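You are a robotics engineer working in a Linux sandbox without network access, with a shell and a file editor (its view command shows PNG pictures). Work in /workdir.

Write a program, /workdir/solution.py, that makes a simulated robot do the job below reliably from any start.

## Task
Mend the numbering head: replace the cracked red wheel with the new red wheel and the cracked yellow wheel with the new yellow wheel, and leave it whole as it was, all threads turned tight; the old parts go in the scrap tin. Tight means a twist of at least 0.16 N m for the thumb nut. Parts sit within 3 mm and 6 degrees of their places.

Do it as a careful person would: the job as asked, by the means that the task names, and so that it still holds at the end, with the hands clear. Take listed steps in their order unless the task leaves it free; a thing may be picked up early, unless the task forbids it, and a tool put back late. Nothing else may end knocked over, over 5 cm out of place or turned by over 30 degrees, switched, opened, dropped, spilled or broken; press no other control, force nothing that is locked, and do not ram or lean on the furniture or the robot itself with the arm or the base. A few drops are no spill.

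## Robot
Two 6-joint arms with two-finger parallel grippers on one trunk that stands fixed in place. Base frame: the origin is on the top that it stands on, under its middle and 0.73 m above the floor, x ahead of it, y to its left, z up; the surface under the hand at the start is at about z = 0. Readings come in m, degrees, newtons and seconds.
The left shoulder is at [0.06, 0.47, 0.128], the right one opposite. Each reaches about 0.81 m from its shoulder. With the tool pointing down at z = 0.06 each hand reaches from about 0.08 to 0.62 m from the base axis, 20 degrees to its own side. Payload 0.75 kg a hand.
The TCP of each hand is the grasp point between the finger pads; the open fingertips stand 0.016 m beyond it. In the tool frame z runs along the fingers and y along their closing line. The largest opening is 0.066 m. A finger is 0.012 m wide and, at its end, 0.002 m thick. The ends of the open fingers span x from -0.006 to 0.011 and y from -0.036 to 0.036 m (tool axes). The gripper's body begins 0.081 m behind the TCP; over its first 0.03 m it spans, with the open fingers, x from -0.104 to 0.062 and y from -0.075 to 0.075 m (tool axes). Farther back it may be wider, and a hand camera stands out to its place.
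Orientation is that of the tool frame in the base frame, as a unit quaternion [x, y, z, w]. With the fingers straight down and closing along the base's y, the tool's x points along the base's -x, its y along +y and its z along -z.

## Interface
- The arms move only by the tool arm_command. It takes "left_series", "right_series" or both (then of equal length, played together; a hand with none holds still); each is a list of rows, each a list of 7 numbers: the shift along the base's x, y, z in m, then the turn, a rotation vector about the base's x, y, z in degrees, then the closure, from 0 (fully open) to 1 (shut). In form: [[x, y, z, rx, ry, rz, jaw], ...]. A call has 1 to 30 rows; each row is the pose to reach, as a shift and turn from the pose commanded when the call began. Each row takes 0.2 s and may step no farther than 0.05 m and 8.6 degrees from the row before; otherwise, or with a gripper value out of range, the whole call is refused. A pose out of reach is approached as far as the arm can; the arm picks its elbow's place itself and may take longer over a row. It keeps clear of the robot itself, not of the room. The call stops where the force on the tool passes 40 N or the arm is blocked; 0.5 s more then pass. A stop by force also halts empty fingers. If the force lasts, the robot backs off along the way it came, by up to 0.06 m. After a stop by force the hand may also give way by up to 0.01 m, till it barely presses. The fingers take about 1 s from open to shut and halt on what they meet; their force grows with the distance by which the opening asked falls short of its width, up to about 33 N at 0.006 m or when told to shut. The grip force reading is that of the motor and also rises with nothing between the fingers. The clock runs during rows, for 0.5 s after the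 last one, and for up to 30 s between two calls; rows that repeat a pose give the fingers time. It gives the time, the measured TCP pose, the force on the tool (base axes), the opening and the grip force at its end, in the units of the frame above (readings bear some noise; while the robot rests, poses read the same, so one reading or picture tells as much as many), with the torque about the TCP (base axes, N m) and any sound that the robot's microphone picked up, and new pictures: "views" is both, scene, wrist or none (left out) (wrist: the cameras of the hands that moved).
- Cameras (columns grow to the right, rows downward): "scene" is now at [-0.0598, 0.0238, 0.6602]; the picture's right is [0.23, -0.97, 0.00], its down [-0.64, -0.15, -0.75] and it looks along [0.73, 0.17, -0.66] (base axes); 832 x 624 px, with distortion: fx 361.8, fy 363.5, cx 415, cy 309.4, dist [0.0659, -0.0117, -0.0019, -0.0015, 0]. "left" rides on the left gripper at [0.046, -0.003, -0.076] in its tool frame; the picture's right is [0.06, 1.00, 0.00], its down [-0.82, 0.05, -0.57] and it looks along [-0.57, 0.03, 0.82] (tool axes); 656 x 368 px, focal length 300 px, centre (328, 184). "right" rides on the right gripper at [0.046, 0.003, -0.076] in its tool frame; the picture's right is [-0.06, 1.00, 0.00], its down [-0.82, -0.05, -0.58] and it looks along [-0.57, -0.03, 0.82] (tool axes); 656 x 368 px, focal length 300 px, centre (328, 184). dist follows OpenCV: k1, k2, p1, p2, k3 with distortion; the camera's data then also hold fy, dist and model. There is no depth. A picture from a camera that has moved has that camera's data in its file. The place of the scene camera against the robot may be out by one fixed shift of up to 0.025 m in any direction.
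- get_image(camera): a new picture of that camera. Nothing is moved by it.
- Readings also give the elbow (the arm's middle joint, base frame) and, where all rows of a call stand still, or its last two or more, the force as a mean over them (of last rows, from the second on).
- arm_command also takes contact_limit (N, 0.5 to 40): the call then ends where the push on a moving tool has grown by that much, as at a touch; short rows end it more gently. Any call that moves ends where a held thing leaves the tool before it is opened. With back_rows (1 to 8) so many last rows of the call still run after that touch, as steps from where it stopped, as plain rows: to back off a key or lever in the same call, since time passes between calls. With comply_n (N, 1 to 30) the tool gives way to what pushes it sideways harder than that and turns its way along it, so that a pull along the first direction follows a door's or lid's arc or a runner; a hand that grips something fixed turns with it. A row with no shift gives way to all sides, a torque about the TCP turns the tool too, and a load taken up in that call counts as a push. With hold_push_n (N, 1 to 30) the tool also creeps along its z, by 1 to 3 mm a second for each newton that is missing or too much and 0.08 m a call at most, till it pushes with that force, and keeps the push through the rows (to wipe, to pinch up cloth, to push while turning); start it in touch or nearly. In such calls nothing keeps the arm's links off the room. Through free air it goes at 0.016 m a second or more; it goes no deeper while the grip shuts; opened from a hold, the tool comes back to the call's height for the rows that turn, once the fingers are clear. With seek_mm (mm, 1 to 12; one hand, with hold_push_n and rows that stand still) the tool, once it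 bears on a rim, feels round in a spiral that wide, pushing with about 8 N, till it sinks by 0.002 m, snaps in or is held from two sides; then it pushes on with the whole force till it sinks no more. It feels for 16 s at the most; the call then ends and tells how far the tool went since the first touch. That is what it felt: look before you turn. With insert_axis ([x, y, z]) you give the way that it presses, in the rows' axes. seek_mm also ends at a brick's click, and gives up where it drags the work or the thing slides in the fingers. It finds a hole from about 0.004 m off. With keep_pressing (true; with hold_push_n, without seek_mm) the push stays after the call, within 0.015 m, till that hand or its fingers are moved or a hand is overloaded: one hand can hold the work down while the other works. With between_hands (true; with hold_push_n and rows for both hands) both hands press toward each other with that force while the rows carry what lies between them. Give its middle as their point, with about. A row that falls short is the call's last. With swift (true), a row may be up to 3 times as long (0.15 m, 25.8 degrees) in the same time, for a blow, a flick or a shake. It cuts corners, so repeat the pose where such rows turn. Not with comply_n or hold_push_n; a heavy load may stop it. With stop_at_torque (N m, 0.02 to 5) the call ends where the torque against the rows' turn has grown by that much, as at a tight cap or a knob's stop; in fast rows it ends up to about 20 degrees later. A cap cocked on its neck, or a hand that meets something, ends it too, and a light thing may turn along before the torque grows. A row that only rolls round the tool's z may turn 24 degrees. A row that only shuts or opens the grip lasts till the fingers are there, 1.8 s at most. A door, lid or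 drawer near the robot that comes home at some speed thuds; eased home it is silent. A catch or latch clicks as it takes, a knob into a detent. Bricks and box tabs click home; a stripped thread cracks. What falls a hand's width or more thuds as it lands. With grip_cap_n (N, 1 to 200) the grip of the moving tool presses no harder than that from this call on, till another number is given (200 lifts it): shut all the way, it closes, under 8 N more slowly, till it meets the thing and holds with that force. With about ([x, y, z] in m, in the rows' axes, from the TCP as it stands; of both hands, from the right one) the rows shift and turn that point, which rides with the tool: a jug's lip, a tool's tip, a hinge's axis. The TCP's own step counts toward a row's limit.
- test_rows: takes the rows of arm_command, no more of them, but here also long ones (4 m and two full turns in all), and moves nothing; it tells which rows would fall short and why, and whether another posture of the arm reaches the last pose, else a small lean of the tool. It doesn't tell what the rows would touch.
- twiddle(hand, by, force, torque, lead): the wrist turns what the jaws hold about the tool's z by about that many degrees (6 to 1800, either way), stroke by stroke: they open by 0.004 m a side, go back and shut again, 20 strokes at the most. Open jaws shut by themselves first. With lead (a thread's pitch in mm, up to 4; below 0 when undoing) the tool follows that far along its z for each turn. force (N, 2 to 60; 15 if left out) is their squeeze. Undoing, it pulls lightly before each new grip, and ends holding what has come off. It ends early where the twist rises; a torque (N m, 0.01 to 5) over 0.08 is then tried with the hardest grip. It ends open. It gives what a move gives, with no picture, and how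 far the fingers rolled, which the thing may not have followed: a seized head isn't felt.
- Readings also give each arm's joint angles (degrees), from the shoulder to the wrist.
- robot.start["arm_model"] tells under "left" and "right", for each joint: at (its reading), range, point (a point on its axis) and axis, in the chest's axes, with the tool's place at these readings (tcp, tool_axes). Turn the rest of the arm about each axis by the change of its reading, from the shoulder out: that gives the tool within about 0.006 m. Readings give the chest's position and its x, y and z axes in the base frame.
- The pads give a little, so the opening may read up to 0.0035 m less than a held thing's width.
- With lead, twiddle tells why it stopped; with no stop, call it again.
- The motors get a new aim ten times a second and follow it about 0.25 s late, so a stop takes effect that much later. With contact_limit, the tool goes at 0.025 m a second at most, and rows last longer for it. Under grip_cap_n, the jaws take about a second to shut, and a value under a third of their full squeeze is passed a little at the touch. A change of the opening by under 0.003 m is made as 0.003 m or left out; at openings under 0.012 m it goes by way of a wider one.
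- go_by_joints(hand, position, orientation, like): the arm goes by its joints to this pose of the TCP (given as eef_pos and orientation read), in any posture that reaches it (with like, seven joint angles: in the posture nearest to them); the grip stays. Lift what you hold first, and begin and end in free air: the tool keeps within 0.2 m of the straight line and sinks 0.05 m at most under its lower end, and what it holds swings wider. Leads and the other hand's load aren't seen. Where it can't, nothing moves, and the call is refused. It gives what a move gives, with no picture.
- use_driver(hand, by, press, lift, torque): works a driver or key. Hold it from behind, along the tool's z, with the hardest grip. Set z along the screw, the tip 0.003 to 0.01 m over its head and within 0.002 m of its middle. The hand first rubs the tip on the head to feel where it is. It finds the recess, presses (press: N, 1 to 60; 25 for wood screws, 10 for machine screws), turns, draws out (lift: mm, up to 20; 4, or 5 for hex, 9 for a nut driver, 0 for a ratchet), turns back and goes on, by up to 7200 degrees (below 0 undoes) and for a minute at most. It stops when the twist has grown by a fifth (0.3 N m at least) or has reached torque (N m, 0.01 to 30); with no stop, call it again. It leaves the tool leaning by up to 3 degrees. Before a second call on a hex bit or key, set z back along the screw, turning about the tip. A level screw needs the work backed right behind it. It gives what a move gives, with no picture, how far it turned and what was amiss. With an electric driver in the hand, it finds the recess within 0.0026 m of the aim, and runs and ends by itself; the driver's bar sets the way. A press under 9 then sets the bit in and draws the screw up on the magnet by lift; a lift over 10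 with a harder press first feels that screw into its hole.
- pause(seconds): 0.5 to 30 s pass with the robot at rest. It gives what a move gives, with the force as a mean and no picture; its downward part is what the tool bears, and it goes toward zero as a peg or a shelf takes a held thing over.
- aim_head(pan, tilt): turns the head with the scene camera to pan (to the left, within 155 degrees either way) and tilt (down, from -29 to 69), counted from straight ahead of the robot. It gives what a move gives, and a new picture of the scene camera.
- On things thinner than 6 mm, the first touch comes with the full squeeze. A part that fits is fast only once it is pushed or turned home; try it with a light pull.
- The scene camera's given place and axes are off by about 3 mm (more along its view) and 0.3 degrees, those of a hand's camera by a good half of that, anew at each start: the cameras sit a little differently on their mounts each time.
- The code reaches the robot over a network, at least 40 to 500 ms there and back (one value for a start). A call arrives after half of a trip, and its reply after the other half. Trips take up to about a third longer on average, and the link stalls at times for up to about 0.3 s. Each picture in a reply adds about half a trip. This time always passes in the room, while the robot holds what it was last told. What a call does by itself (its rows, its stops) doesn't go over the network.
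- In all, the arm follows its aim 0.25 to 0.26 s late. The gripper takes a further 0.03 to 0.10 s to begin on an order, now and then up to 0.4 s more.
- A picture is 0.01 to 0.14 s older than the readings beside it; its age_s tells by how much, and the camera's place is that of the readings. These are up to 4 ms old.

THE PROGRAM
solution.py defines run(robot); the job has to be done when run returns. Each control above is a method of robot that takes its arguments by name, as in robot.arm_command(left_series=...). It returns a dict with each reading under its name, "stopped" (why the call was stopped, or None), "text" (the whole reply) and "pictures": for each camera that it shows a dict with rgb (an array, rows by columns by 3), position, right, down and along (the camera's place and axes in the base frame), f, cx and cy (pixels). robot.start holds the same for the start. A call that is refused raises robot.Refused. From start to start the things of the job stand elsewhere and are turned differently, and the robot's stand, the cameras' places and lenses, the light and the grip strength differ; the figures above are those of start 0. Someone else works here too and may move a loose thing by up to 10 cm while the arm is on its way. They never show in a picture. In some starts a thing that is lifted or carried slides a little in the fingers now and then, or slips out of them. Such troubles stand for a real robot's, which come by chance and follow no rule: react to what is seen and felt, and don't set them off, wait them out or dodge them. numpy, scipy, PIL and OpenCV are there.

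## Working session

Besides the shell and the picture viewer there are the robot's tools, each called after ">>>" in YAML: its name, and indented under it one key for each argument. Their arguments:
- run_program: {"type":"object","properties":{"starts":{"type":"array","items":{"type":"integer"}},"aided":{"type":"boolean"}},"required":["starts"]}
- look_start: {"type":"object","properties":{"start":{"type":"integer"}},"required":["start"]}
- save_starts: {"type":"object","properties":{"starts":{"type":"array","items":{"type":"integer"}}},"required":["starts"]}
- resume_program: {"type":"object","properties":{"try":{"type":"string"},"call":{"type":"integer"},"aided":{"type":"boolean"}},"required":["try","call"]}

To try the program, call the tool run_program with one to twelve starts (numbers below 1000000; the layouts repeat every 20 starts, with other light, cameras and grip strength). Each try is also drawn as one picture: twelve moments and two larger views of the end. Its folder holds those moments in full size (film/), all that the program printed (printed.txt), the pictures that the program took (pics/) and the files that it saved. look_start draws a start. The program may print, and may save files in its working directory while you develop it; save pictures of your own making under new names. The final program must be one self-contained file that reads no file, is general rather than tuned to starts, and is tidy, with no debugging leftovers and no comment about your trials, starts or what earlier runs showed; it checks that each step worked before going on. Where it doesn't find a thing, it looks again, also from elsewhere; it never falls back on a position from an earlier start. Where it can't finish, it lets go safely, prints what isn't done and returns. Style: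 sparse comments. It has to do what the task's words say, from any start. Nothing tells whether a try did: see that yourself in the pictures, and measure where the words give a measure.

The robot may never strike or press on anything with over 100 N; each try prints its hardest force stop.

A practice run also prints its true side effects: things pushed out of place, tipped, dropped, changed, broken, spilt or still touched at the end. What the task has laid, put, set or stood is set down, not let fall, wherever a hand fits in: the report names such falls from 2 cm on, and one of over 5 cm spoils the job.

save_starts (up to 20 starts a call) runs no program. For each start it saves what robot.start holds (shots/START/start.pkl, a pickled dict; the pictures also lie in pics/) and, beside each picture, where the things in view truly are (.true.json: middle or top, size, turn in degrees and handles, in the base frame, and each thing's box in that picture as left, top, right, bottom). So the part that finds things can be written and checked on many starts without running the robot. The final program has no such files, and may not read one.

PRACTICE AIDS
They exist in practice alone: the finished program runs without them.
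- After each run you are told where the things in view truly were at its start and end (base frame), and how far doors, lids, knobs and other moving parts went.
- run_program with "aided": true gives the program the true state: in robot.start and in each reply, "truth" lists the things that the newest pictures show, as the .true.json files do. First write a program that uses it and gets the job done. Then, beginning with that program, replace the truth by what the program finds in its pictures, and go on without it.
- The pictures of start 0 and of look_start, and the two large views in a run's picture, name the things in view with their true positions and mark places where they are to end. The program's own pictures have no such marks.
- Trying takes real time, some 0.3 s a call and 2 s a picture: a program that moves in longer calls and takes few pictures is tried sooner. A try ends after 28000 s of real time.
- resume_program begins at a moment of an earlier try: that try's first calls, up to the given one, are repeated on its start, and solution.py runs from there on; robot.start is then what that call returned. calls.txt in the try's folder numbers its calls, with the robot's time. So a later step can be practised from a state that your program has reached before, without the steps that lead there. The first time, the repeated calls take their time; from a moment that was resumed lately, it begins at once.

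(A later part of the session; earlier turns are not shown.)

```bash
cd /workdir && cat src/c_hand.py src/d_bench.py
```

```text
FINGER = np.array([[12.8, 13.1, -8.7], [8.0, 0.55, 17.1], [-2.2, 0.3, 16.0], [-17.6, 4.5, -28.7]]) * MM
TIP = 0.016
SPAN = 0.066


def gripper(opening):
    """Points on the outside of the fingers, the body and the camera, in the tool's frame."""
    fingers = [[i * x, j * (opening / MM / 2 + y), z] for i in (-1, 0, 1) for j in (-1, 1)
               for x, y, z in ((8, 2, 16), (11, 7, 5), (15, 13, -9), (22, 25, -40), (28, 36, -65))]
    body = [[x, y, -81] for x in np.linspace(-104, 40, 10) for y in np.linspace(-75, 75, 11) if x > -45 or abs(y) < 50]
    rest = [[62, y, -62] for y in (-12, 0, 12)] + [[x, y, -111] for x in (-40, 0, 40) for y in (-105, 105)]
    return np.array(fingers + body + rest) * MM


class Hand:
    """One arm. read is the pose it reports, aim the one it was last sent, T the reading less its known tilt.

    hold is the pose of the held part in the tool's frame, taken that pose when it was gripped."""

    def __init__(self, robot, side):
        self.robot, self.side = robot, side
        model = robot.start['arm_model'][side]
        shoulder, elbow, wrist = np.array(model['point'])[[1, 3, 5]]
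        self.shoulder = shoulder + robot.start['chest position']
        self.arm = np.linalg.norm(elbow - shoulder) + np.linalg.norm(wrist - elbow) - 0.010
        self.length = np.linalg.norm(model['tcp'] - wrist)
        self.note(robot.start)
        self.aim = self.read.copy()
        self.jaw = 0.0
        self.skew = np.eye(3)
        self.mount = inv(self.read) @ View(robot.start['pictures'][side]).T
        self.parked = self.calibrated = self.anchored = False
        self.part = self.hold = self.taken = None
        self.full = 0.0

    def note(self, reply):
        mine = {key[len(self.side) + 1:]: value for key, value in reply.items() if key.startswith(self.side)}
        self.read = pose(mine['eef_pos'], Rotation.from_quat(mine['orientation']).as_matrix())
        self.width, self.joints = mine['gripper_width'], list(mine['joint angles'])
        self.force = np.array(mine.get('mean force', mine['contact_force']))
        self.torque = np.array(mine['wrist_torque'])
        return reply

    def bearing(self, T):
        return math.degrees(math.atan2(T[1, 3] - self.shoulder[1], T[0, 3] - self.shoulder[0]))

    def twist(self, T):
        """The wrist's roll at a pose."""
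        return wrap(heading(T[:3, :3] @ DOWN) - self.bearing(T))

    def lack(self, T):
        """How far a pose lies out of reach."""
        return np.linalg.norm(T[:3, 3] - self.length * T[:3, 2] - self.shoulder) - self.arm

    def within_reach(self, T):
        """The pose, leaned outward as little as the arm's reach allows."""
        nod = rot(rot([0, 0, self.bearing(T)]) @ [0, -0.5, 0])
        for _ in range(70):
            if self.lack(T) > 0:
                T = pose(T[:3, 3], nod @ T[:3, :3])
        return T

    @property
    def error(self):
        Z = rot([0, 0, self.bearing(self.read)])
        return Z @ self.skew @ Z.T

    @property
    def T(self):
        return pose(self.read[:3, 3], self.error @ self.read[:3, :3])

    def level(self, upright, trust=1.0):
        """Learns the tilt of the readings from the seen axis of something that stands upright."""
        Z = rot([0, 0, self.bearing(self.read)])
        self.skew = Z.T @ rot(trust * np.degrees(np.cross(upright, [0, 0, 1]))) @ self.error @ Z

    def off(self, goal):
        goal = self.within_reach(pose(goal[:3, 3], self.error.T @ goal[:3, :3]))
        return goal[:3, 3] - self.read[:3, 3], rotvec(goal[:3, :3] @ self.read[:3, :3].T)

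    def shift(self, d=(0, 0, 0), w=(0, 0, 0), step=0.03, turn=8.0, rest=0, **options):
        """Moves the aim; returns why the move was stopped, if it was."""
        d, w = np.array(d, float), np.array(w, float)
        n = math.ceil(max(np.linalg.norm(d) / step, np.linalg.norm(w) / turn, 1e-6))
        if n + rest > 30:
            return (self.shift(d / 2, w / 2, step, turn, **options)
                    or self.shift(d / 2, w / 2, step, turn, rest, **options))
        rows = [np.r_[d * k / n, w * k / n, self.jaw].tolist() for k in [*range(1, n + 1), *[n] * rest]]
        reply = self.note(self.robot.arm_command(**{self.side + '_series': rows}, **options))
        stop = reply['stopped']
        self.anchored &= not any('out of reach' in key for key in reply)
        self.aim = pose(self.aim[:3, 3] + d, rot(w) @ self.aim[:3, :3])
        if stop:
            self.aim = pose(self.read[:3, 3], self.read if 'measured one' in stop else self.aim)
        log('       aim-read', (self.aim - self.read)[:3, 3] / MM, rotvec(self.aim[:3, :3] @ self.read[:3, :3].T))
        if self.part and (self.width < self.full - 0.008 or 'left the tool' in (stop or '')):
            raise Trouble(f'the {self.part.name} slipped from the fingers')
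        if stop and ('passed its limit' in stop or 'blocked' in stop):
            raise Trouble(f'the {self.side} hand ran into something')
        return stop

    def anchor(self):
        """Sends the arm to about where it reads, so that its aim is known and it can roll on the spot."""
        aim = self.within_reach(up(0.008) @ self.read)
        self.note(self.robot.go_by_joints(hand=self.side, position=aim[:3, 3].tolist(), like=self.joints,
                                          orientation=Rotation.from_matrix(aim[:3, :3]).as_quat().tolist()))
        self.aim, self.anchored = aim, True

    def roll(self, by, turn=23.0, **options):
        return self.shift(w=-by * self.aim[:3, 2], turn=turn, **options)

    def rise(self, z):
        for _ in range(4):
            if self.read[2, 3] < z - 0.008:
                self.shift(*self.off(up(z + 0.008 - self.read[2, 3]) @ self.T))

    def spread(self, width):
        """Sets the opening for the moves that follow."""
        self.jaw = float(np.clip(1 - width / SPAN, 0, 1))

    def open(self, width):
        self.spread(width)
        self.shift()
        if self.width < min(width, SPAN) - 0.003:
            self.shift(rest=1)

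    def shut(self, force):
        self.jaw = 1.0
        self.shift(rest=1, grip_cap_n=force)

    def go(self, goal, step=0.04):
        by = self.twist(goal) - self.twist(self.T) + self.bearing(goal) - self.bearing(self.T)
        spare = 8 * max(apart(goal, self.T) / step, 4)
        if abs(by) > spare:
            self.roll(np.clip(by, -165 - self.twist(self.T), 165 - self.twist(self.T)))
        return self.shift(*self.off(goal), step=step)

    def settle(self, goal, tol=0.0012, ztol=0.002, wtol=1.5, tries=5):
        """Corrects the aim by the readings until the hand is at the goal. Rising is jerky, so too low is better."""
        stuck = 0
        for _ in range(tries):
            d, w = self.off(goal)
            level = -ztol < d[2] < 2.2 * ztol
            if level and np.hypot(*d[:2]) < tol and np.linalg.norm(w) < wtol:
                break
            z = self.read[2, 3]
            dz = min(d[2], 0) if level else 0.95 * d[2] + 0.002 * stuck * np.sign(d[2])
            self.shift([*0.85 * d[:2], dz], 0.85 * w, step=0.025)
            if self.force[2] > 10:
                raise Trouble(f'something is in the way of the {self.side} hand')
            stuck = not level and (self.read[2, 3] - z) / d[2] < 0.2

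    def fingers(self, view, mount):
        return [view.project(apply(inv(mount), (FINGER + [0, self.width / 2, 0]) * [1, sign, 1])) for sign in (-1, 1)]

    def look(self):
        view = View(self.robot.get_image(camera=self.side)['pictures'][self.side])
        view.T = self.T @ self.mount
        for (c, a, b, d), x in zip(self.fingers(view, self.mount), (-50, 700)):
            view.cover([(x, c[1] - 5), c, a, b, d, b + 4 * (d - b), (x, 900)])
        return view

    def calibrate(self):
        """Finds the camera's true place on the hand from the outline of the fingers."""
        view = self.look()

        def marks(x):
            out = []
            for line in self.fingers(view, pose(x) @ self.mount):
                for a, b in zip(line, line[1:]):
                    t = (b - a) / np.linalg.norm(b - a)
                    out.append(np.c_[a + np.outer(np.linspace(0.1, 0.85, 20), b - a), [[-t[1], t[0]]] * 20])
            return np.vstack(out)

        def refined(shift):
            def miss(x):
                return ((marks(x) - m)[:, :2] * m[:, 2:]).sum(1) - at[best]

            for reach in (12, 6, 3, 2):
                m = marks(shift)
                at, strength = edge_peaks(view, m[:, :2], m[:, 2:], reach)
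                best = np.arange(len(m)), (strength * np.exp(-0.5 * (at / reach) ** 2)).argmax(1)
                shift = least_squares(lambda x: miss(x) * strength[best], shift,
                                      loss='cauchy', f_scale=reach / 4, x_scale=MM).x
            return shift, np.mean(strength[best] * np.exp(-miss(shift) ** 2))

        shift, q = max((refined(np.array([x, 0, z]) * MM) for x in (-3, 0, 3) for z in (-6, -2, 2, 6)), key=quality)
        log('mount', self.side, shift / MM, q)
        self.mount = pose(shift) @ self.mount
        self.calibrated = q > 0.72


RED, YELLOW, BLUE, BRASS = (25, 0.6), (75, 0.5), (-128, 0.3), (67, 0.3)
LEANS = 10


class Part:
    """A part of the head. colour is its hue and least saturation against the baize; lengths are design mm."""

    def __init__(self, name, shape, seat, colour=None, cracked=False):
        self.name, self.shape, self.seat, self.colour, self.cracked = name, shape, seat, colour, cracked
        self.solids = shape()
        # Width between the pads, the fingertips' height and place, points on the top face, grips, symmetry.
        self.width, self.tips, self.x, self.face, self.grips, self.period = {
            wheel: (41.85, 4.0, 0, circle(16, 11.5, 10), range(-162, 180, 36), 36),
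            plate: (46, 2.5, 6, circle(14, 10, 10), (180, 0), 360),
            nut: (26.9, 5.5, 0, circle(8.5, 16, 10), range(-150, 181, 30), 1)}[shape]
        self.level, self.turn = seat, 0.0
        self.at = None
        self.oriented = True

    def grip(self, yaw, s):
        return down(yaw, [self.x * MM * s, 0, self.tips * MM + TIP])

    def opening(self, s):
        return self.width * MM * s + (0.013 if self.shape is nut else 0.018)


def tin(length, width):
    """The four walls of the tin."""
    section = ((0, 21), (1.2, 21), (5, 3.5), (1.5, 0))
    ends = [[[i * (length / 2 - a), j * (width / 2 - 9), z] for a, z in section for j in (-1, 1)] for i in (-1, 1)]
    sides = [[[i * (length / 2 - 9), j * (width / 2 - a), z] for a, z in section for i in (-1, 1)] for j in (-1, 1)]
    return [Solid(points) for points in ends + sides]


def flattened(W):
    """A wheel that leans on something is taken as if it lay flat, a little lower."""
    return up(-0.003 * (lean(W) > LEANS)) @ levelled(W, [0, 0, 0.006])


def glyph(digit):
    img = cv2.putText(np.zeros((120, 120), np.uint8), str(digit), (20, 100), cv2.FONT_HERSHEY_SIMPLEX, 3.5, 255, 10)
    if digit == 1:
        cv2.line(img, (38, 100), (80, 100), 255, 10)
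    x, y, w, h = cv2.boundingRect(img)
    img = cv2.resize(img[y:y + h, x:x + w], (26, 37), interpolation=cv2.INTER_AREA)
    return cv2.GaussianBlur(np.pad(img, 4).astype(np.float32), (0, 0), 1.5)


def read_digits(view, W, s):
    """The wheel's pose with its 9 toward x, how well the digits match, and the lead over the next reading."""
    u, z = np.mgrid[7.2:-7.3:-0.25, 0:11.6:0.25]
    glyphs = [[ink * glyph(digit) for digit in range(10)] for ink in (1, -1)]
    score, total = np.zeros((2, 10)), 1e-6
    for face in range(10):
        F = W @ yawed(36 * (face + 1))
        X = apply(F, np.dstack([0 * u + 20.9, u, z]) * MM * s)
        eye, uv = view.T[:3, 3] - X.mean((0, 1)), view.pixels(X)
        weight = F[:3, 0] @ eye / np.linalg.norm(eye) - 0.15
        if weight > 0 and view.is_free(uv).all():
            patch = sample(view.rgb, uv)[..., :2].mean(2).astype(np.float32)
            match = [[cv2.matchTemplate(patch, g, cv2.TM_CCOEFF_NORMED).max() for g in row] for row in glyphs]
            score += weight * np.roll(match, -face, 1)
            total += weight
    score = score.max(0) / total
    second, best = np.sort(score)[-2:]
    return W @ yawed(-36 * score.argmax()), best, best - second


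def crack_share(view, W, s):
    """The share of a wheel's face that lies on thin dark lines."""
    x, y = np.mgrid[-22:22:0.33, -22:22:0.33]
    uv = view.pixels(apply(W, np.dstack([x, y, 0 * x + 11.55]) * MM * s))
    red = sample(view.rgb, uv)[..., 0].copy()
    face = (np.abs(np.hypot(x, y) - 15.8) < 3) & view.is_free(uv)
    return float(((red < 0.85 * cv2.medianBlur(red, 13) - 3) & face).sum() / (face.sum() + 1))


class Bench:
    """What lies where, and how to tell it in a picture."""

    def __init__(self):
        self.s = 0.96
        self.white = Part('white wheel', wheel, 30)
        self.old_red = Part('cracked red wheel', wheel, 30 + PITCH, RED, cracked=True)
        self.blue = Part('blue wheel', wheel, 30 + 2 * PITCH, BLUE)
        self.old_yellow = Part('cracked yellow wheel', wheel, 30 + 3 * PITCH, YELLOW, cracked=True)
        self.plate = Part('end plate', plate, 85.3)
        self.nut = Part('thumb nut', nut, 95.3, BRASS)
        self.red = Part('red wheel', wheel, self.old_red.seat, RED)
        self.yellow = Part('yellow wheel', wheel, self.old_yellow.seat, YELLOW)
        self.red.oriented = self.yellow.oriented = False
        self.stack = [self.white, self.old_red, self.blue, self.old_yellow, self.plate, self.nut]
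        self.parts = self.stack + [self.red, self.yellow]
        self.board = self.half = self.head = self.tin = None
        self.tin_size = np.array([128, 86])

    def on_shaft(self, level, turn=0.0):
        return self.head @ yawed(turn, [0, 0, level * MM * self.s])

    def on_board(self, xy, yaw=0.0):
        return yawed(yaw, [xy[0], xy[1], self.head[2, 3]])

    def head_solids(self, without=None):
        return FRAME + [solid for part in self.stack if part is not without for solid in part.shape(part.level)]

    def place(self, part):
        return self.on_shaft(part.level, part.turn) if part in self.stack else flattened(part.at)

    def board_points(self, margin, step):
        x, y = (np.arange(margin - half, half - margin, step) for half in self.half)
        return apply(self.board, [[a, b, 0] for a in x for b in y])

    def beyond(self, points):
        """How far points lie outside the board."""
        return (np.abs(apply(inv(self.board), points)[..., :2]) - self.half).max(-1)

    def blank(self, view, solids, W):
        """Takes solids out of what is searched in a picture."""
        uv = view.pixels(apply(W, np.vstack([solid.points for solid in solids]) * self.s))
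        view.cover(cv2.convexHull(uv.clip(-9000, 9000).astype(np.float32))[:, 0])

    def in_tin(self, W):
        return bool((np.abs((inv(self.tin) @ W)[:2, 3]) < self.tin_size * MM / 2 - 0.008).all())

    def clearance(self, points, without=None):
        """The least distance of each set of points from the things on the board and from the room around it."""
        things = [(self.head, self.s, FRAME), (self.tin, 1, tin(*self.tin_size))]
        things += [(self.on_shaft(part.level) if part in self.stack else part.at, self.s, part.solids[:1])
                   for part in self.parts if part is not without]
        gap = 0.13 - self.beyond(points)
        for W, s, solids in things:
            if W is not None:
                local = apply(inv(W), points)
                for solid in solids:
                    out = np.maximum(solid.points.min(0) * s - local, local - solid.points.max(0) * s)
                    gap = np.minimum(gap, np.linalg.norm(out.clip(0), axis=-1) + out.max(-1).clip(max=0))
        return gap.min(-1)

    def paint(self, view, part):
        """A picture that is 1 where the view has the part's colour."""
        if part.colour is None:
            return np.ones(view.free.shape, np.float32)
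        _, red, yellow = cv2.split((view.tone - view.median_tone(self.board_points(0.02, 0.015))).astype(np.float32))
        hue, least = part.colour
        off = np.abs(wrap(np.degrees(np.arctan2(yellow, red)) - hue))
        return ((30 - off) / 10).clip(0, 1) * (2 * np.hypot(red, yellow) / least - 1).clip(0, 1)

    def find_board(self, view):
        x, y = np.mgrid[0.08:0.62:0.002, -0.7:0.7:0.002]
        tone = cv2.GaussianBlur(sample(view.tone, view.pixels(np.dstack([x, y, 0 * x + 0.006]))), (0, 0), 1)
        warm, near = tone[..., 1] + tone[..., 2], (abs(x - 0.33) < 0.15) & (abs(y) < 0.55)
        off = tone - np.median(tone[near & (warm < np.percentile(warm[near], 40))], 0)
        grey = (np.hypot(off[..., 1], off[..., 2]) < 0.11) & (abs(off[..., 0]) < 0.6)
        grey = cv2.morphologyEx(grey.astype(np.uint8), cv2.MORPH_OPEN, np.ones((9, 9), np.uint8))
        count, label, stats, _ = cv2.connectedComponentsWithStats(grey)
        if count < 2 or stats[1:, 4].max() < 12000:
            return False
        baize = label == 1 + stats[1:, 4].argmax()
        middle, size, yaw = cv2.minAreaRect(np.c_[x[baize], y[baize]].astype(np.float32) * 1000)
        self.board = yawed(yaw + 90 * (size[0] < size[1]), [middle[0] * MM, middle[1] * MM, 0.006])
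        self.half = np.sort(size)[::-1] * MM / 2 + 0.008
        return True

    def places(self, view, part, near, radius):
        """Likely places of a loose part in a picture, the likeliest first."""
        others = [other.at for other in self.parts if other is not part and other.at is not None]
        for other in self.stack:
            self.blank(view, other.solids, self.on_shaft(other.level))
        found = search(view, part.solids, levelled(near), self.s, radius, range(0, part.period, 12),
                       (self.paint(view, part), part.face * MM * self.s),
                       lambda points: np.interp(self.beyond(points), (0.015, 0.06), (1, 0.5)), count=4)
        log('  places', part.name, [(round(a, 2), show(W)[:2]) for a, W in found])
        return [W for score, W in found if score > 0.15 and all(apart(W, other) > 0.025 for other in others)]

    def coloured(self, view, part, W):
        return sample(self.paint(view, part), view.pixels(apply(W, part.face * MM * self.s))).mean() > 0.5

    def refine(self, view, part, starts, tilt=2.0):
        """The best fit of a loose part from several first guesses."""
        pivot = [0, 0, 0.01]
        W, _ = max((fit(view, part.solids, start, self.s, (0.015, (tilt, tilt, 10)), (8, 4, 2), pivot)
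                    for start in starts), key=quality)
        return fit(view, part.solids, W, self.s, (0.01, (tilt / 2, tilt / 2, 10)), (3, 2, 2), pivot)

    def recognise(self, view, part, near, radius):
        """The pose of a loose part in a hand's picture, or None."""
        for guess in self.places(view, part, near, radius):
            W, q = self.refine(view, part, [guess @ yawed(a) for a in (-12, -6, 0, 6, 12, 18)])
            if part.shape is wheel:
                tipped = [guess @ up(0.006) @ pose(R=rot(rot([0, 0, a]) @ [28, 0, 0])) @ yawed(b, [0, 0, -0.006])
                          for a in range(0, 360, 45) for b in (0, 12, 24)]
                leaning, better = self.refine(view, part, tipped, tilt=10)
                if better > q + 0.02 and lean(leaning) > LEANS:
                    W, q = leaning, better
            trace(view, part.name, part.solids, W, self.s, q, near=near)
            if q > 0.58 and self.coloured(view, part, W) and -0.03 < W[2, 3] - self.head[2, 3] < 0.05:
                return W
        return None

    def see_on_shaft(self, view, part, levels, turns=(0,)):
        """Measures how high and how turned a part sits on the shaft; False if it is not there."""
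        W, q = max((fit(view, part.solids, self.on_shaft(level, part.turn + turn), self.s,
                        ((0.0007, 0.0007, 0.004), (0.5, 0.5, 8)), (8, 4, 2))
                    for level in levels for turn in turns), key=quality)
        trace(view, part.name, part.solids, W, self.s, q)
        if q < 0.5 or apart(W, self.head) > 0.004 or not self.coloured(view, part, W):
            return False
        part.level = (W[2, 3] - self.head[2, 3]) / MM / self.s
        part.turn = wrap(heading(W) - heading(self.head), part.period)
        log('  on shaft', part.name, part.level, part.turn, apart(W, self.head) / MM)
        return True

    def find_tin(self, view):
        """Finds the tin anywhere on the board, and its size."""
        def favour(points):
            return (self.beyond(points) < -0.02) & (np.linalg.norm(points - self.head[:3, 3], axis=-1) > 0.1)

        self.blank(view, self.head_solids(), self.head)
        middle = self.on_board(self.board[:2, 3], heading(self.board))
        found = search(view, tin(*self.tin_size), middle, 1, 0.35, range(0, 180, 10), favour=favour, count=5)
        log('  places tin', [(round(a, 2), show(W)[:2]) for a, W in found])
        fits = [(*fit(view, tin(length, width), start, 1, ((0.01, 0.01, 0.001), (0.5, 0.5, 4)), (3, 2)), score, length, width)
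                for score, start in found for length in (120, 128, 136) for width in (80, 86, 92)]
        W, q, score, *size = max(fits, key=lambda entry: entry[1] + entry[2])
        trace(view, 'tin', tin(*size), W, 1, q)
        if q + score < 1.08:
            return False
        self.tin, self.tin_size = levelled(W), np.array(size)
        return True
```

```bash
cd /workdir && sed -n 1,330p src/e_job.py
```

```text
CRUISE = 0.165
THREAD_TOP = 102.5
STROKE = 156
PUSH = 7
TIGHT = 0.16


class Job(Bench):
    def __init__(self, robot):
        super().__init__()
        self.robot = robot
        self.hands = [Hand(robot, side) for side in ('left', 'right')]
        self.worker = self.doubt = None
        self.offset = np.zeros(3)
        self.scrapped = []

    # Moving about

    def cruise(self):
        return CRUISE + (0.01 if self.head is None else self.head[2, 3])

    def park(self, hand):
        if not hand.parked:
            hand.rise(self.cruise())
            hand.go(down(np.clip(hand.twist(hand.T), -120, 120), [0.28, hand.shoulder[1], 0.27]))
            hand.parked = True

    def travel(self, hand, goal):
        """Takes a hand to above the goal, clear of the head, with the other hand out of its way."""
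        for other in self.hands:
            if other is not hand:
                self.park(other)
        hand.parked = False
        goal = pose([*goal[:2, 3], max(self.cruise(), goal[2, 3])], goal)
        if apart(goal, hand.T) > 0.01 or abs(hand.twist(goal) - hand.twist(hand.T)) > 10:
            hand.rise(self.cruise())
            if not hand.anchored:
                hand.anchor()
            if not hand.calibrated:
                hand.calibrate()
            hand.go(goal)

    def glance(self, hand, goal):
        """A picture of what lies under the goal, taken from the side so that the held part does not hide it."""
        self.travel(hand, min((goal @ pose([0, y, 0]) for y in (-0.09, 0.09)),
                              key=lambda T: abs(hand.lack(T) + 0.15) + (abs(hand.twist(T)) > 165)))
        return self.see_held(hand)

    def easiest(self, hand, tools, opening, without=None):
        """Of some poses for the tool, the number of the one with room that needs least roll, and its room."""
        rooms = self.clearance(np.array([apply(hand.within_reach(T), gripper(opening)) for T in tools]), without)
        twists = np.array([hand.twist(T) for T in tools])
        rooms[np.abs(twists) > 160] = -1
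        best = int(np.argmax(rooms.clip(max=0.02) - 1e-5 * np.abs(twists - hand.twist(hand.T))))
        return best, rooms[best]

    def reacher(self, hand, W, slack=0.005):
        """The hand itself if it reaches a place, else the one that comes nearest."""
        tool = down(0, W[:3, 3] + [0, 0, 0.02])
        return hand if hand.lack(tool) < slack else min(self.hands, key=lambda other: other.lack(tool))

    # Looking

    def overviews(self):
        """Scene pictures from several aims of the head, with both arms out of the way."""
        for pan, tilt in ((0, 55), (20, 48), (-20, 60)):
            for hand in self.hands:
                self.park(hand)
            view = View(self.robot.aim_head(pan=pan, tilt=tilt)['pictures']['scene'])
            view.T = pose(self.offset) @ view.T
            keep(view, name='scene')
            yield view

    def spot_head(self, view):
        level = self.board if self.head is None else self.on_board(self.board[:2, 3], heading(self.board))
        score, W = search(view, self.head_solids(), level, self.s, 0.25, range(0, 360, 9),
                          favour=lambda points: self.beyond(points) < 0)[0]
        trace(view, 'head', self.head_solids(), W, self.s, score)
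        if score > 0.33:
            self.head = W
        return score > 0.33

    def see_head(self, rough=False):
        hand, top = self.worker, [0, 0, 0.1 * self.s]
        view, solids = hand.look(), self.head_solids(None if rough else self.nut)
        if rough:
            tilts = [pose(R=rot([x, y, 0])) for x, y in ((0, 0), (3, 0), (-3, 0), (0, 3), (0, -3))]
            starts = [search(view, solids, self.head @ tilt, self.s, 0.06, range(-12, 13, 4))[0][1] for tilt in tilts]
            W, q = max((fit(view, solids, start, self.s, (0.02, 6), (12, 8, 4, 2), top) for start in starts), key=quality)
        else:
            starts = self.head, search(view, solids, self.head, self.s, 0.008, (-2, 0, 2))[0][1]
            W, q = max((fit(view, solids, start, self.s, (0.005, 1.5), (8, 4, 2), top) for start in starts), key=quality)
        trace(view, 'head', solids, W, self.s, q)
        if q < 0.5:
            raise Trouble('the head is not where it was')
        seen = inv(view.T) @ W
        hand.level(W[:3, 2], 1.0 if rough else 0.7)
        view.T = hand.T @ hand.mount
        self.head = levelled(view.T @ seen, top)
        log('    head', show(self.head), 'skew', rotvec(hand.skew))
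        return view

    def find_head(self):
        """Brings the empty hand over the head and measures it; failing that, looks for it from afar first."""
        views = self.overviews()
        while True:
            above = down(0, self.head[:3, 3] + [0, 0, 0.13])
            if self.worker is None or self.worker.lack(above) > 0:
                self.worker = min(self.hands, key=lambda hand: hand.lack(above))
            hand = self.worker
            hand.spread(SPAN)
            hand.rise(self.cruise())
            self.travel(hand, down(hand.bearing(above) + 20, above[:3, 3]))
            try:
                return self.see_head(rough=True)
            except Trouble:
                if not any(self.spot_head(view) for view in views):
                    raise

    def survey(self):
        if not any(self.find_board(view) and self.spot_head(view) for view in self.overviews()):
            raise Trouble('the head is not in sight')
        coarse = self.head
        self.gauge()
        self.offset = self.offset + self.head[:3, 3] - coarse[:3, 3]
        self.board = pose(self.head[:3, 3] - coarse[:3, 3]) @ self.board
        for view in self.overviews():
            for part in (self.red, self.yellow):
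                part.at = next(iter(self.places(view, part, self.on_board(self.board[:2, 3]), 0.5)), part.at)
            if self.find_tin(view) and self.red.at is not None and self.yellow.at is not None:
                return
        raise Trouble('the tin or a new wheel is not in sight')

    def gauge(self):
        """Measures the head's scale from two pictures half a turn of the wrist apart."""
        def ray(view):
            return view.T[:3, 3], self.on_shaft(100)[:3, 3] - view.T[:3, 3]

        self.find_head()
        hand = self.worker
        hand.settle(down(hand.bearing(self.head) + 20, self.on_shaft(160)[:3, 3]), 0.004, 0.008, 2, tries=2)
        a, u = ray(self.see_head())
        hand.roll(-180)
        b, v = ray(self.see_head(rough=True))
        factor = (b - a) @ (u - v) / ((u - v) @ (u - v))
        log('GAUGE', self.s * factor, (a + factor * u - b - factor * v) / MM)
        if not 0.85 < self.s * factor < 1.1:
            raise Trouble('the size of the head could not be measured')
        self.s *= factor
        self.head[:3, 3] = b + factor * v - [0, 0, 0.1 * self.s]

    def guesses(self, part):
        """Where to look for a loose part: where it was, where the scene camera sees its like, all over the board."""
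        if part.at is not None:
            yield part.at
        yield from self.places(next(self.overviews()), part, self.on_board(self.board[:2, 3]), 0.5)
        last = self.head if part.at is None else part.at
        yield from sorted((self.on_board(p) for p in self.board_points(0.05, 0.14)), key=lambda W: apart(W, last))

    def locate(self, hand, part):
        """Searches until a hand's camera has a loose part; returns that hand."""
        for guess in self.guesses(part):
            for _ in range(2):
                finder = self.reacher(hand, guess)
                finder.spread(SPAN)
                finder.rise(self.cruise())
                yaw = finder.bearing(guess) + np.clip(finder.twist(finder.T), -150, 150)
                self.travel(finder, down(yaw, guess[:3, 3]) @ pose([0.025, 0, 0]))
                W = self.recognise(finder.look(), part, self.on_board(guess[:2, 3]), 0.12)
                if W is None:
                    break
                if apart(W, guess) < 0.03:
                    self.note_place(part, W)
                    return finder
                guess = W
        raise Trouble(f'the {part.name} is nowhere to be seen')

    def note_place(self, part, W):
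        """Keeps count of a wheel's digits as long as it has not been moved."""
        if part.shape is wheel and part.at is not None:
            turn = wrap(heading(W) - heading(part.at))
            W = W @ yawed(wrap(turn, 36) - turn)
            part.oriented &= apart(W, part.at) < 0.02 and abs(wrap(turn, 36)) < 11
        part.at = W

    def sight(self, hand, part):
        """Measures a part once more from close by."""
        if part in self.stack:
            if not self.see_on_shaft(self.see_head(), part, [part.level]):
                raise Trouble(f'the {part.name} is not on the shaft')
            return
        view = hand.look()
        start = part.at if lean(part.at) > LEANS else levelled(part.at)
        starts = start, search(view, part.solids, start, self.s, 0.012)[0][1]
        W, q = self.refine(view, part, starts, tilt=6 if lean(part.at) > LEANS else 2)
        trace(view, part.name, part.solids, W, self.s, q)
        if q < 0.5 or not self.coloured(view, part, W):
            raise Trouble(f'the {part.name} is not where it was')
        if part.shape is wheel:
            log('  crack', crack_share(view, W, self.s))
        self.note_place(part, W)

    def orient(self, hand, part):
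        """Reads the digits on a wheel's rim from a slant."""
        tools = [down(a, part.at[:3, 3] + [0, 0, 0.075]) @ pose([0.09, 0, 0]) for a in range(0, 360, 30)]
        tools = [T for T in tools if self.beyond(T[:3, 3]) < 0.01] or tools
        for _ in range(min(3, len(tools))):
            tool = tools.pop(self.easiest(hand, tools, SPAN + 0.02)[0])
            self.travel(hand, tool)
            hand.go(tool)
            view = hand.look()
            start = search(view, part.solids, levelled(part.at), self.s, 0.02)[0][1]
            W, q = fit(view, part.solids, start, self.s, (0.01, (2, 2, 1)), (6, 3, 2))
            W, match, lead = read_digits(view, W, self.s)
            trace(view, part.name, part.solids, W, self.s, q)
            log('  digits', match, lead)
            if q < 0.5:
                raise Trouble(f'the {part.name} is not where it was')
            if match > 0.55 and lead > 0.08:
                part.at = part.at @ yawed(36 * round(wrap(heading(W) - heading(part.at)) / 36))
                part.oriented = True
                return
        raise Trouble(f'the digits of the {part.name} cannot be read')

    def see_tin(self, view):
        """Measures the tin in a hand's picture; if it is not there, looks for it from afar and returns False."""
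        solids = tin(*self.tin_size)
        score, W = search(view, solids, self.tin, 1, 0.025, range(-6, 7, 2))[0]
        W, q = fit(view, solids, W, 1, ((0.01, 0.01, 0.004), (1.5, 1.5, 3)))
        trace(view, 'tin', solids, W, 1, q)
        log('  tin score', score)
        if q + score > 1.0:
            self.tin = self.on_board(W[:2, 3], heading(W))
        elif not any(self.find_tin(view) for view in self.overviews()):
            raise Trouble('the tin is not in sight')
        return q + score > 1.0

    def see_held(self, hand):
        """Measures how the part sits in the fingers; returns the picture with the part blanked out."""
        view, part = hand.look(), hand.part
        pivot = [0, 0, 0.01]
        slid = [pose([x, 0, z]) @ hand.taken for x, z in ((0, 0), (0.004, 0), (-0.004, 0), (0, 0.004))]
        W, q = max((fit(view, part.solids, hand.T @ H, self.s, (0.004, (0.2, 0.2, 3)), (10, 5, 3), pivot) for H in slid),
                   key=quality)
        swung = [hand.T @ pose([0, 0, 0.01], rot([0, a, 0])) @ up(-0.01) @ inv(hand.T) @ W for a in (-14, 0, 14)]
        loose, better = max((fit(view, part.solids, start, self.s, (0.005, 10), (12, 6, 3), pivot) for start in swung),
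                            key=quality)
        log('  held', show(pose(R=DOWN) @ inv(hand.T) @ W), 'loose q%.2f' % better, show(pose(R=DOWN) @ inv(hand.T) @ loose))
        if better > q + 0.04 and lean(inv(W) @ loose) > 3:
            W, q = loose, better
        trace(view, 'held ' + part.name, part.solids, W, self.s, q)
        if q > 0.45:
            hand.hold = inv(hand.T) @ W
        self.blank(view, part.solids, W)
        return view

    # Taking and putting down

    def grasp(self, hand, part, yaw):
        """Comes down on a part, looking on the way, and shuts the fingers on it."""
        log('== grasp', part.name, hand.side, yaw)
        grip = part.grip(yaw, self.s)
        hand.spread(part.opening(self.s))
        self.travel(hand, self.place(part) @ grip)
        if part in self.stack:
            self.sight(hand, part)
        for height, tol in ((0.05, 0.008), (0.018, 0.003)):
            if hand.T[2, 3] > (self.place(part) @ grip)[2, 3] + 1.5 * height:
                hand.settle(up(height) @ self.place(part) @ grip, tol, 0.3 * height, 3, tries=3)
                self.sight(hand, part)
        hand.settle(up(0.001) @ self.place(part) @ grip, ztol=0.0015)
        hand.shut(40 if part is self.nut else 28)
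        if abs(hand.width - part.width * MM * self.s) > 0.0035:
            raise Trouble(f'the fingers missed the {part.name}')
        seen = inv(hand.T) @ (part.at if part.at is not None and lean(part.at) > LEANS else self.place(part))
        swing = rotvec(seen @ grip)[1]
        hand.hold = hand.taken = pose(seen[:3, 3] * [1, 0, 1], rot([0, swing, 0]) @ grip[:3, :3].T)
        hand.part, hand.full, part.at = part, hand.width, None
        log('  taken', show(pose(R=DOWN) @ hand.hold))

    def release(self, hand, opening):
        hand.part = None
        hand.open(opening)

    def fitting(self, part):
        """The grips with which the fingers pass the guide pin and the wrist has room."""
        yaws = (162, -162, 18, -18) if part.shape is wheel else part.grips
        return [yaw for yaw in yaws if abs(self.worker.twist(self.head @ part.grip(yaw, self.s))) < 150]

    def grasp_on_shaft(self, part):
        hand = self.worker
        self.doubt = part
        self.grasp(hand, part, min(self.fitting(part), key=lambda yaw: abs(
            hand.twist(self.head @ part.grip(yaw, self.s)) - hand.twist(hand.T))))

    def height(self):
        """The level of the worker's part, in design mm."""
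        return ((self.worker.T @ self.worker.hold)[2, 3] - self.head[2, 3]) / MM / self.s

    def draw(self, step=0.008):
        """Draws the held part up off the shaft, too gently to lift the block; False if it holds fast."""
        hand, start = self.worker, self.height()
        line = hand.read[:2, 3].copy()
        for _ in range(30):
            if self.height() > SHAFT_TOP + 8:
                self.stack = [part for part in self.stack if part is not hand.part]
                return True
            hand.shift([*(line - hand.read[:2, 3]) / 3, step if self.height() < start + 7 else 0.014])
            if hand.force[2] < -6.5:
                hand.shift([0, 0, -step])
                break
        return False

    def take_off(self, part):
        if part is self.nut:
            return self.unscrew()
        self.grasp_on_shaft(part)
        if not self.draw():
            raise Trouble(f'the {part.name} sticks on the shaft')

    def get(self, hand, part):
        """Brings a loose part into the hand, by way of a free spot where it cannot be gripped as needed."""
        for _ in range(3):
            finder = self.locate(hand, part)
            if part.cracked and self.in_tin(part.at):
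                return
            leans = lean(part.at) > LEANS
            if finder is hand and not leans and (part.cracked or hand.lack(self.place(part) @ part.grip(0, self.s)) < 0.005):
```

```bash
cd /workdir && sed -n 330,650p src/e_job.py; cat src/z_log.py; cat dev/mk.sh dev/ov.sh dev/ed.py
```

```text
            if finder is hand and not leans and (part.cracked or hand.lack(self.place(part) @ part.grip(0, self.s)) < 0.005):
                if not part.oriented and not part.cracked:
                    self.orient(hand, part)
                yaw, room = self.best_grip(hand, part, part.grips if part.cracked else self.fitting(part))
                if room > 0.006:
                    return self.grasp(hand, part, yaw)
            across = sorted(part.grips, key=lambda yaw: abs((self.place(part) @ part.grip(yaw, self.s))[:3, 1] @ part.at[:3, 2]))
            yaw, room = self.best_grip(finder, part, across[:2] if leans else across)
            if room < -0.004:
                raise Trouble(f'there is no room to grip the {part.name}')
            self.grasp(finder, part, yaw)
            self.put_aside(finder, hand)
        raise Trouble(f'the {part.name} cannot be gripped as needed')

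    def best_grip(self, hand, part, yaws):
        best, room = self.easiest(hand, [self.place(part) @ part.grip(yaw, self.s) for yaw in yaws],
                                  part.opening(self.s), part)
        log('  grip', yaws[best], 'room', room)
        return yaws[best], room

    def put_aside(self, hand, taker):
        """Lays the held part on bare baize, within reach of the hand that will take it next."""
        part = hand.part
        log('== put aside', part.name)
        spots = self.board_points(0.04, 0.01)
        spots[:, 2] = self.head[2, 3]
        space = np.vstack([circle(0.015, 0.005, 4), circle(0.036, 0.005, 16), circle(0.065, 0.1, 24)])
        room = self.clearance(spots[:, None] + space)
        lack = {h: np.array([h.lack(down(0, p + [0, 0, 0.03])) for p in spots]) for h in self.hands}
        score = room.clip(max=0.035) + 10 * room.clip(max=0) - 0.03 * np.linalg.norm(spots - self.head[:3, 3], axis=1)
        score -= sum(np.interp(lack[h], (-0.53, -0.33, -0.06, -0.005, 0.5), (0.2, 0, 0, 0.005, 1)) for h in (hand, taker))
        if hand is taker:
            score -= 0.3 * (0.06 - np.maximum(*lack.values())).clip(0)
        for _ in range(5):
            spot = spots[score.argmax()]
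            tools = [down(a, spot + [0, 0, 0.02]) for a in range(0, 360, 15)]
            tool = tools[self.easiest(hand, tools, part.opening(self.s))[0]]
            if self.bare(self.glance(hand, tool), spot):
                break
            score -= np.linalg.norm(spots - spot, axis=1) < 0.04
        self.travel(hand, tool)
        self.lower(hand, tool, spot[2], hand.width + 0.016)
        part.at = None if lean(part.at) > 45 else levelled(part.at)

    def bare(self, view, spot):
        points = spot + np.vstack([circle(r, 0.005, round(r * 3000)) for r in np.arange(0.003, 0.035, 0.002)])
        uv = view.pixels(points[self.beyond(points) < -0.03])
        edges = np.linalg.norm(sample(view.grain, uv), axis=1) * view.is_free(uv) > 0.55
        keep(view, name='bare', uv=uv[view.is_free(uv)][::5], q=edges.mean())
        log('  bare', view.n, edges.mean(), view.is_free(uv).mean())
        return edges.mean() < 0.03

    def lower(self, hand, tool, floor, opening):
        """Lowers the held part at the tool's place until it touches the floor, and lets go."""
        part = hand.part
        corners = np.vstack([solid.points for solid in part.solids]) * self.s
        tool = hand.within_reach(tool)
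        tool = up(floor - apply(tool @ hand.hold, corners)[:, 2].min()) @ tool
        if hand.T[2, 3] > tool[2, 3] + 0.06:
            hand.settle(up(0.04) @ tool, 0.005, 0.02, 4, tries=2)
        hand.settle(up(0.012) @ tool, 0.003, 0.005, 2, tries=3)
        for _ in range(3):
            if hand.shift([0, 0, -0.03], step=0.004, contact_limit=5) and hand.T[2, 3] < tool[2, 3] + 0.008:
                break
        else:
            raise Trouble(f'something is in the way of the {part.name}')
        log('  down', (hand.T[2, 3] - tool[2, 3]) / MM, show(hand.T @ hand.hold))
        part.at = hand.T @ hand.hold
        self.release(hand, opening)
        self.doubt = None
        hand.rise(hand.T[2, 3] + 0.04)

    # The steps of the job

    def strip(self, part):
        if part in self.stack:
            self.take_off(part)
            taker = self.reacher(self.worker, self.berth(part), 0.02) if part.cracked else self.worker
            if part.cracked and taker is self.worker:
                self.scrap(part)
            else:
                self.put_aside(self.worker, taker)

    def berth(self, part):
        """The end of the tin that is free for a cracked wheel."""
        ends = [self.tin @ pose([side * (self.tin_size[0] * MM / 2 - 0.037), 0, 0]) for side in (-1, 1)]
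        inside = [other.at for other in self.parts if other is not part and other.at is not None and self.in_tin(other.at)]
        return max(ends, key=lambda end: apart(end, inside[0] if inside else self.head))

    def scrap(self, part):
        if part in self.scrapped:
            return
        hand = self.worker if self.worker.part is part else self.reacher(self.worker, self.berth(part), 0.02)
        if hand.part is not part:
            self.get(hand, part)
        if hand.part is part:
            log('== scrap', part.name)
            self.lay_in_tin(hand)
            hand.rise(self.cruise())
            view = hand.look()
            W = self.recognise(view, part, part.at, 0.03)
            if W is None or not self.see_tin(view) or not self.in_tin(W):
                raise Trouble(f'the {part.name} does not lie in the tin')
            part.at = W
            tell(part.name, 'scrap tin')
        self.scrapped.append(part)

    def lay_in_tin(self, hand):
        part = hand.part
        for _ in range(3):
            tools = [self.berth(part) @ down(a, [0, 0, 0.025]) for a in (0, 180)]
            yaw = 180 * self.easiest(hand, tools, hand.width + 0.008)[0]
            if self.see_tin(self.glance(hand, self.tin @ down(yaw) @ pose([0.035, 0, 0]))):
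                break
        else:
            raise Trouble('the tin is not where it was')
        self.travel(hand, self.berth(part) @ down(yaw))
        hand.settle(self.berth(part) @ down(yaw, [0, 0, 0.07]), 0.004, 0.01, 3, tries=3)
        view, solids = self.see_held(hand), tin(*self.tin_size)
        W, q = max((fit(view, solids, self.tin @ pose([0, y, z]), 1, ((0.001, 0.004, 0.004), (1, 1, 2)), (8, 4))
                    for y in np.arange(-0.009, 0.01, 0.003) for z in (-0.005, 0, 0.005)), key=quality)
        trace(view, 'tin', solids, W, 1, q)
        if q < 0.4:
            raise Trouble('the tin is not where it was')
        self.tin = self.on_board(W[:2, 3], heading(W))
        hand.settle(self.berth(part) @ down(yaw, [0, 0, 0.052]), 0.002, 0.005, 2, tries=3)
        self.lower(hand, self.berth(part) @ down(yaw, [0, 0, 0.025]), self.tin[2, 3] + 0.004, hand.width + 0.008)

    def mount(self, part):
        hand = self.worker
        if part in self.stack:
            self.grasp_on_shaft(part)
        else:
            self.get(hand, part)
            self.bring_over_shaft()
        self.slide_down(part.seat)
        self.release(hand, part.opening(self.s))
        hand.rise(hand.T[2, 3] + 0.035)
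        seen = self.see_on_shaft(self.see_head(), part, [part.seat], (-10, 0, 10))
        tell(part.name, 'service block')
        if not seen or part.level > part.seat + 2.5 or abs(part.turn) > 3.5:
            raise Trouble(f'the {part.name} does not sit right')
        part.level, self.doubt = part.seat, None

    def bring_over_shaft(self):
        hand, part = self.worker, self.worker.part
        log('== bring', part.name)
        self.doubt = part
        view, solids = self.glance(hand, self.on_shaft(SHAFT_TOP) @ inv(hand.hold)), self.head_solids()
        start = search(view, solids, self.head, self.s, 0.012, (-3, 0, 3))[0][1]
        W, q = fit(view, solids, start, self.s, (0.004, (1, 1, 2)), (6, 3))
        trace(view, 'head', solids, W, self.s, q)
        if q < 0.5:
            raise Trouble('the head is not where it was')
        self.travel(hand, self.on_shaft(SHAFT_TOP) @ inv(hand.hold))
        hand.settle(self.on_shaft(SHAFT_TOP + 20) @ inv(hand.hold), 0.002, 0.005, 1, tries=3)
        self.see_held(hand)
        if lean(hand.hold) > 12 or np.linalg.norm((hand.hold - hand.taken)[:3, 3]) > 0.006:
            raise Trouble(f'the {part.name} has slid in the fingers')
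        hand.settle(self.on_shaft(SHAFT_TOP + 6) @ inv(hand.hold), 0.0008, 0.0025, 1, tries=3)

    def slide_down(self, seat):
        """Lowers the held part along the shaft, feeling for the way where it catches."""
        hand, part = self.worker, self.worker.part
        spirals = [3, 3, 4.5, 4.5, 6]
        for _ in range(26):
            d, w = hand.off(self.on_shaft(seat) @ inv(hand.hold))
            steer = 0.6 * (self.height() > SHAFT_TOP)
            step = 0.004 if self.height() > 92 else 0.014
            hand.shift([*steer * d[:2], -np.clip(0.002 - d[2], 0.002, step)], w / 2, step=0.006)
            log('  rel', show(inv(self.head) @ hand.T @ hand.hold), 'level', self.height(), 'seat', seat)
            if self.height() < seat + 2.2 and hand.force[2] > 4.5 or self.height() < seat - 4:
                if part not in self.stack:
                    self.stack.append(part)
                part.level, part.turn = seat, 0.0
                return
            if hand.force[2] > 6:
                if not spirals:
                    break
                hand.shift(rest=3, hold_push_n=6, seek_mm=spirals.pop(0))
        self.draw()
        raise Trouble(f'the {part.name} does not go down the shaft')

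    def nut_yaw(self, twist):
        return self.worker.bearing(self.head) + twist - heading(self.head)

    def grip_nut(self, twist):
        """Takes the nut with the wrist wound up, and bears down so that the loose block stays put."""
        self.doubt = self.nut
        self.worker.rise(self.cruise())
        self.grasp(self.worker, self.nut, self.nut_yaw(twist))
        self.worker.shift(rest=7, hold_push_n=PUSH)

    def turn_nut(self, twist, **options):
        return self.worker.roll(twist - self.worker.twist(self.worker.T), hold_push_n=PUSH, **options)

    def unscrew(self):
        hand, loose = self.worker, 0
        for _ in range(18):
            self.grip_nut(-STROKE)
            if not loose:
                before = hand.read
                self.turn_nut(45 - STROKE)
                loose = int(abs(hand.torque[2]) < 0.14 and apart(before, hand.read) < 0.003)
            if loose:
                self.turn_nut(STROKE)
                loose += 1
                if (self.nut.level > THREAD_TOP - 2 or loose > 6) and self.draw(0.004):
                    return
            self.release(hand, self.nut.opening(self.s))
        raise Trouble('the thumb nut does not come off')

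    def screw_on(self):
        hand, part = self.worker, self.nut
        if part not in self.stack:
            self.get(hand, part)
            turn = yawed(heading(inv(hand.hold)[:3, :3] @ DOWN) - self.nut_yaw(STROKE - 15))
            hand.hold, hand.taken = hand.hold @ turn, hand.taken @ turn
            self.bring_over_shaft()
            self.slide_down(THREAD_TOP)
        log('== screw')
        for _ in range(14):
            if hand.part is None:
                self.grip_nut(STROKE)
            near = part.level < part.seat + 3.5
            tight = self.turn_nut(-STROKE, turn=6 if near else 23, stop_at_torque=0.12) and near and self.tighten()
            self.release(hand, part.opening(self.s))
            if tight:
                break
        else:
            raise Trouble('the thumb nut does not get tight')
        hand.rise(hand.T[2, 3] + 0.03)
        self.sight(hand, part)
        tell(part.name, 'service block')
        self.doubt = None

    def tighten(self):
        """Turns the nut on in small steps; True if it then bears well over the twist that is asked."""
        hand, twists = self.worker, [0.0]
        while np.mean(twists[-2:]) < 1.8 * TIGHT and len(twists) < 12 and hand.twist(hand.T) > -169:
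            hand.roll(-2, rest=1, hold_push_n=PUSH)
            twists.append(hand.torque[2])
        return np.mean(twists[-2:]) > 1.55 * TIGHT

    def recover(self):
        """Leaves both hands empty and clear, and finds out what became of the part that was being handled."""
        for hand in self.hands:
            part = hand.part
            if part is not None and part not in self.stack:
                hand.part = None
                hand.shift(rest=1)
                if hand.width > hand.full - 0.008:
                    hand.part = part
                    self.put_aside(hand, hand)
                    self.doubt = part
                    continue
                part.at = self.on_board(hand.T[:2, 3])
                part.oriented = part.shape is not wheel
            if not hand.parked:
                self.release(hand, max(hand.width, hand.full + 0.012))
                hand.rise(self.cruise())
        if self.doubt is not None:
            self.inspect(self.doubt)
            self.doubt = None

    def inspect(self, part):
        """Measures the head anew and looks whether the part is on its shaft."""
        rest = [other for other in self.stack if other is not part]
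        self.stack, part.level = rest + [part], part.seat
        try:
            if self.see_on_shaft(self.find_head(), part, np.arange(part.seat, SHAFT_TOP + 1, 4), (-12, 0, 12)):
                part.at = None
                return
        except Trouble:
            pass
        self.stack = rest
        self.find_head()

    def attempt(self, step, *args):
        for tries in range(5):
            try:
                if tries:
                    self.recover()
                return step(*args)
            except (Trouble, self.robot.Refused) as trouble:
                reason = trouble
                log('TROUBLE', trouble)
                budget()
        raise Trouble(reason)

    def run(self):
        steps = [('find the things', self.survey)]
        for part in self.stack[:0:-1]:
            steps += [(f'take off the {part.name}', self.strip, part)]
            steps += [(f'scrap the {part.name}', self.scrap, part)] * part.cracked
        steps += [(f'put on the {part.name}', self.mount, part) for part in (self.red, self.blue, self.yellow, self.plate)]
        steps += [('tighten the thumb nut', self.screw_on)]
        try:
            while steps:
                log('=====', steps[0][0])
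                self.attempt(*steps[0][1:])
                steps.pop(0)
        except Trouble as trouble:
            print(f'Stopped, as {trouble}. Not done: ' + ', '.join(step[0] for step in steps) + '.')
        self.doubt = None
        try:
            self.attempt(self.withdraw)
        except Trouble as trouble:
            print(f'The hands are not clear, as {trouble}.')

    def withdraw(self):
        self.recover()
        for hand in self.hands:
            self.park(hand)


def run(robot):
    Job(robot).run()


import pickle, time, traceback, os
np.set_printoptions(precision=2, suppress=True, linewidth=220)
_LOG = open('log.txt', 'a')
_N = {'call': 0, 'truth': None}
def log(*a):
    print(*[round(float(x), 3) if isinstance(x, (float, np.floating)) else x for x in a], file=_LOG, flush=True)
def show(T):
    return None if T is None else [round(float(v), 1) for v in (*T[:3, 3] * 1000, *np.degrees(T[:2, 2]), heading(T if T[2, 2] > 0 else T[:3, :3] @ DOWN))]
def tell(*names):
    if _N['truth']: log('TRUTH', [(t['name'], t['centre'], t['yaw'], t['tilt']) for t in _N['truth'] if t['name'] in names and 'tilt' in t])
class Spy:
    def __init__(self, robot):
        self.r = robot; self.start = robot.start; self.Refused = robot.Refused; _N['truth'] = robot.start.get('truth')
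        if len(self.start.get('pictures') or {}) < 3:
            self.start = dict(self.start, pictures={c: robot.get_image(camera=c)['pictures'][c] for c in ('left', 'right')})
    def __getattr__(self, name):
        f = getattr(self.r, name)
        def call(**kw):
            _N['call'] += 1
            try:
                r = f(**kw)
            except self.Refused as e:
                log('  #%d REFUSED' % _N['call'], name, str(e)[:300]); raise
            if r.get('truth') is not None and r.get('pictures'): _N['truth'] = r['truth']
            if 't' in r and name != 'get_image':
                for side in ('left', 'right'):
                    rows = kw.get(side + '_series')
                    if rows or kw.get('hand') == side:
                        R = Rotation.from_quat(r[side + '_orientation']).as_matrix()
                        z = R[:, 2]
                        log('  #%d %.0f' % (_N['call'], r['t']), side[0].upper(), ('%dr' % len(rows), np.r_[np.array(rows[-1][:3]) * 1000, rows[-1][3:6]].round(1).tolist()) if rows else name,
                            '> p', (np.array(r[side + '_eef_pos']) * 1000).round(1).tolist(), 'z', np.degrees(z[:2]).round(1).tolist(), 'y%.1f' % heading(R @ DOWN), 'F', np.round(r.get(side + '_mean force', r[side + '_contact_force']), 1).tolist(), 'T%.2f' % r[side + '_wrist_torque'][2],
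                            'w%.1f/%.0f' % (r[side + '_gripper_width'] * 1000, r[side + '_gripper_force']), rows and {k: v for k, v in kw.items() if 'series' not in k} or '', r['stopped'] or '',
                            {k: v for k, v in r.items() if not k.startswith(('left_', 'right_', 'chest', 'head', 'text', 'truth', 'pictures', 'left joints', 'right joints', 'stopped')) and k != 't'} or '')
            for p in (r.get('pictures') or {}).values(): p['n'] = _N['call']
            return r
        return call
_View = View.__init__
def _view(self, pic):
    _View(self, pic); self.n = pic.get('n', 0); self.pic = {k: v for k, v in pic.items() if k != 'rgb'}; self.raw = pic['rgb']; self.truth = _N['truth']
View.__init__ = _view
def keep(view, **meta):
    os.makedirs('v', exist_ok=True)
    f = 'v/%04d' % view.n
    if not os.path.exists(f + '.png'): cv2.imwrite(f + '.png', view.raw[..., ::-1])
    with open(f + '.pkl', 'ab') as o: pickle.dump(dict(meta, pic=view.pic, T=view.T, truth=view.truth, free=cv2.imencode('.png', view.free)[1]), o)
def trace(view, name, solids, W, s, q, **meta):
    uv = outline(view, solids, W, s)[1]
    keep(view, name=name, W=W, s=s, q=q, uv=uv[view.is_free(uv)].astype(np.float32), **meta)
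    log('  see', view.n, name, 'q%.2f' % q, show(W))
def budget():
    _N['bad'] = _N.get('bad', 0) + 1
    if _N['bad'] > BUDGET: raise RuntimeError('budget')
BUDGET = 8
_run = run
def run(robot):
    t0, c0 = time.time(), time.process_time()
    try:
        _run(Spy(robot))
    except Exception:
        log(traceback.format_exc()); print(traceback.format_exc()[-80:])
    log('REAL', time.time() - t0, 'CPU', time.process_time() - c0, time.strftime('%X'))
#!/bin/bash
cd /workdir && cat src/[a-e]_*.py src/z_log.py > solution.py && python -c "import ast;ast.parse(open('solution.py').read())" && (python -m pyflakes solution.py 2>/dev/null | head; true)
#!/bin/bash
# overview of a run: troubles and end
for d in /workdir/runs/$1_start*; do echo "--- $(basename $d)"; awk -v all="$2" '/^  #/{n=$1" "$2} /^=====/{step=$0} /^== /{sub_=$0} /TROUBLE/{print n, $0, "|", substr(step,7), "|", substr(sub_,4)} /REAL|Error|REFUSED/{print n,$0} all&&/^==/{print n,$0}' $d/log.txt | cut -c1-190; done
def sub(f,a,b):
    f='/workdir/src/'+{'a':'a_geom','b':'b_vision','c':'c_hand','d':'d_bench','e':'e_job','z':'z_log'}[f]+'.py'
    s=open(f).read(); assert s.count(a)==1,(f,a,s.count(a)); open(f,'w').write(s.replace(a,b))
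def redef(f,name,new):
    import re
    f='/workdir/src/'+{'a':'a_geom','b':'b_vision','c':'c_hand','d':'d_bench','e':'e_job','z':'z_log'}[f]+'.py'
    L=open(f).read().split('\n'); i=[k for k,l in enumerate(L) if re.match(r'\s*(def|class) '+name+r'\b',l)]; assert len(i)==1,(name,i); i=i[0]
    ind=len(L[i])-len(L[i].lstrip()); j=i+1
    while j<len(L) and (not L[j].strip() or len(L[j])-len(L[j].lstrip())>ind): j+=1
    if new:
        while not L[j-1].strip(): j-=1
    open(f,'w').write('\n'.join(L[:i]+(new.strip('\n').split('\n') if new else [])+L[j:]))
```

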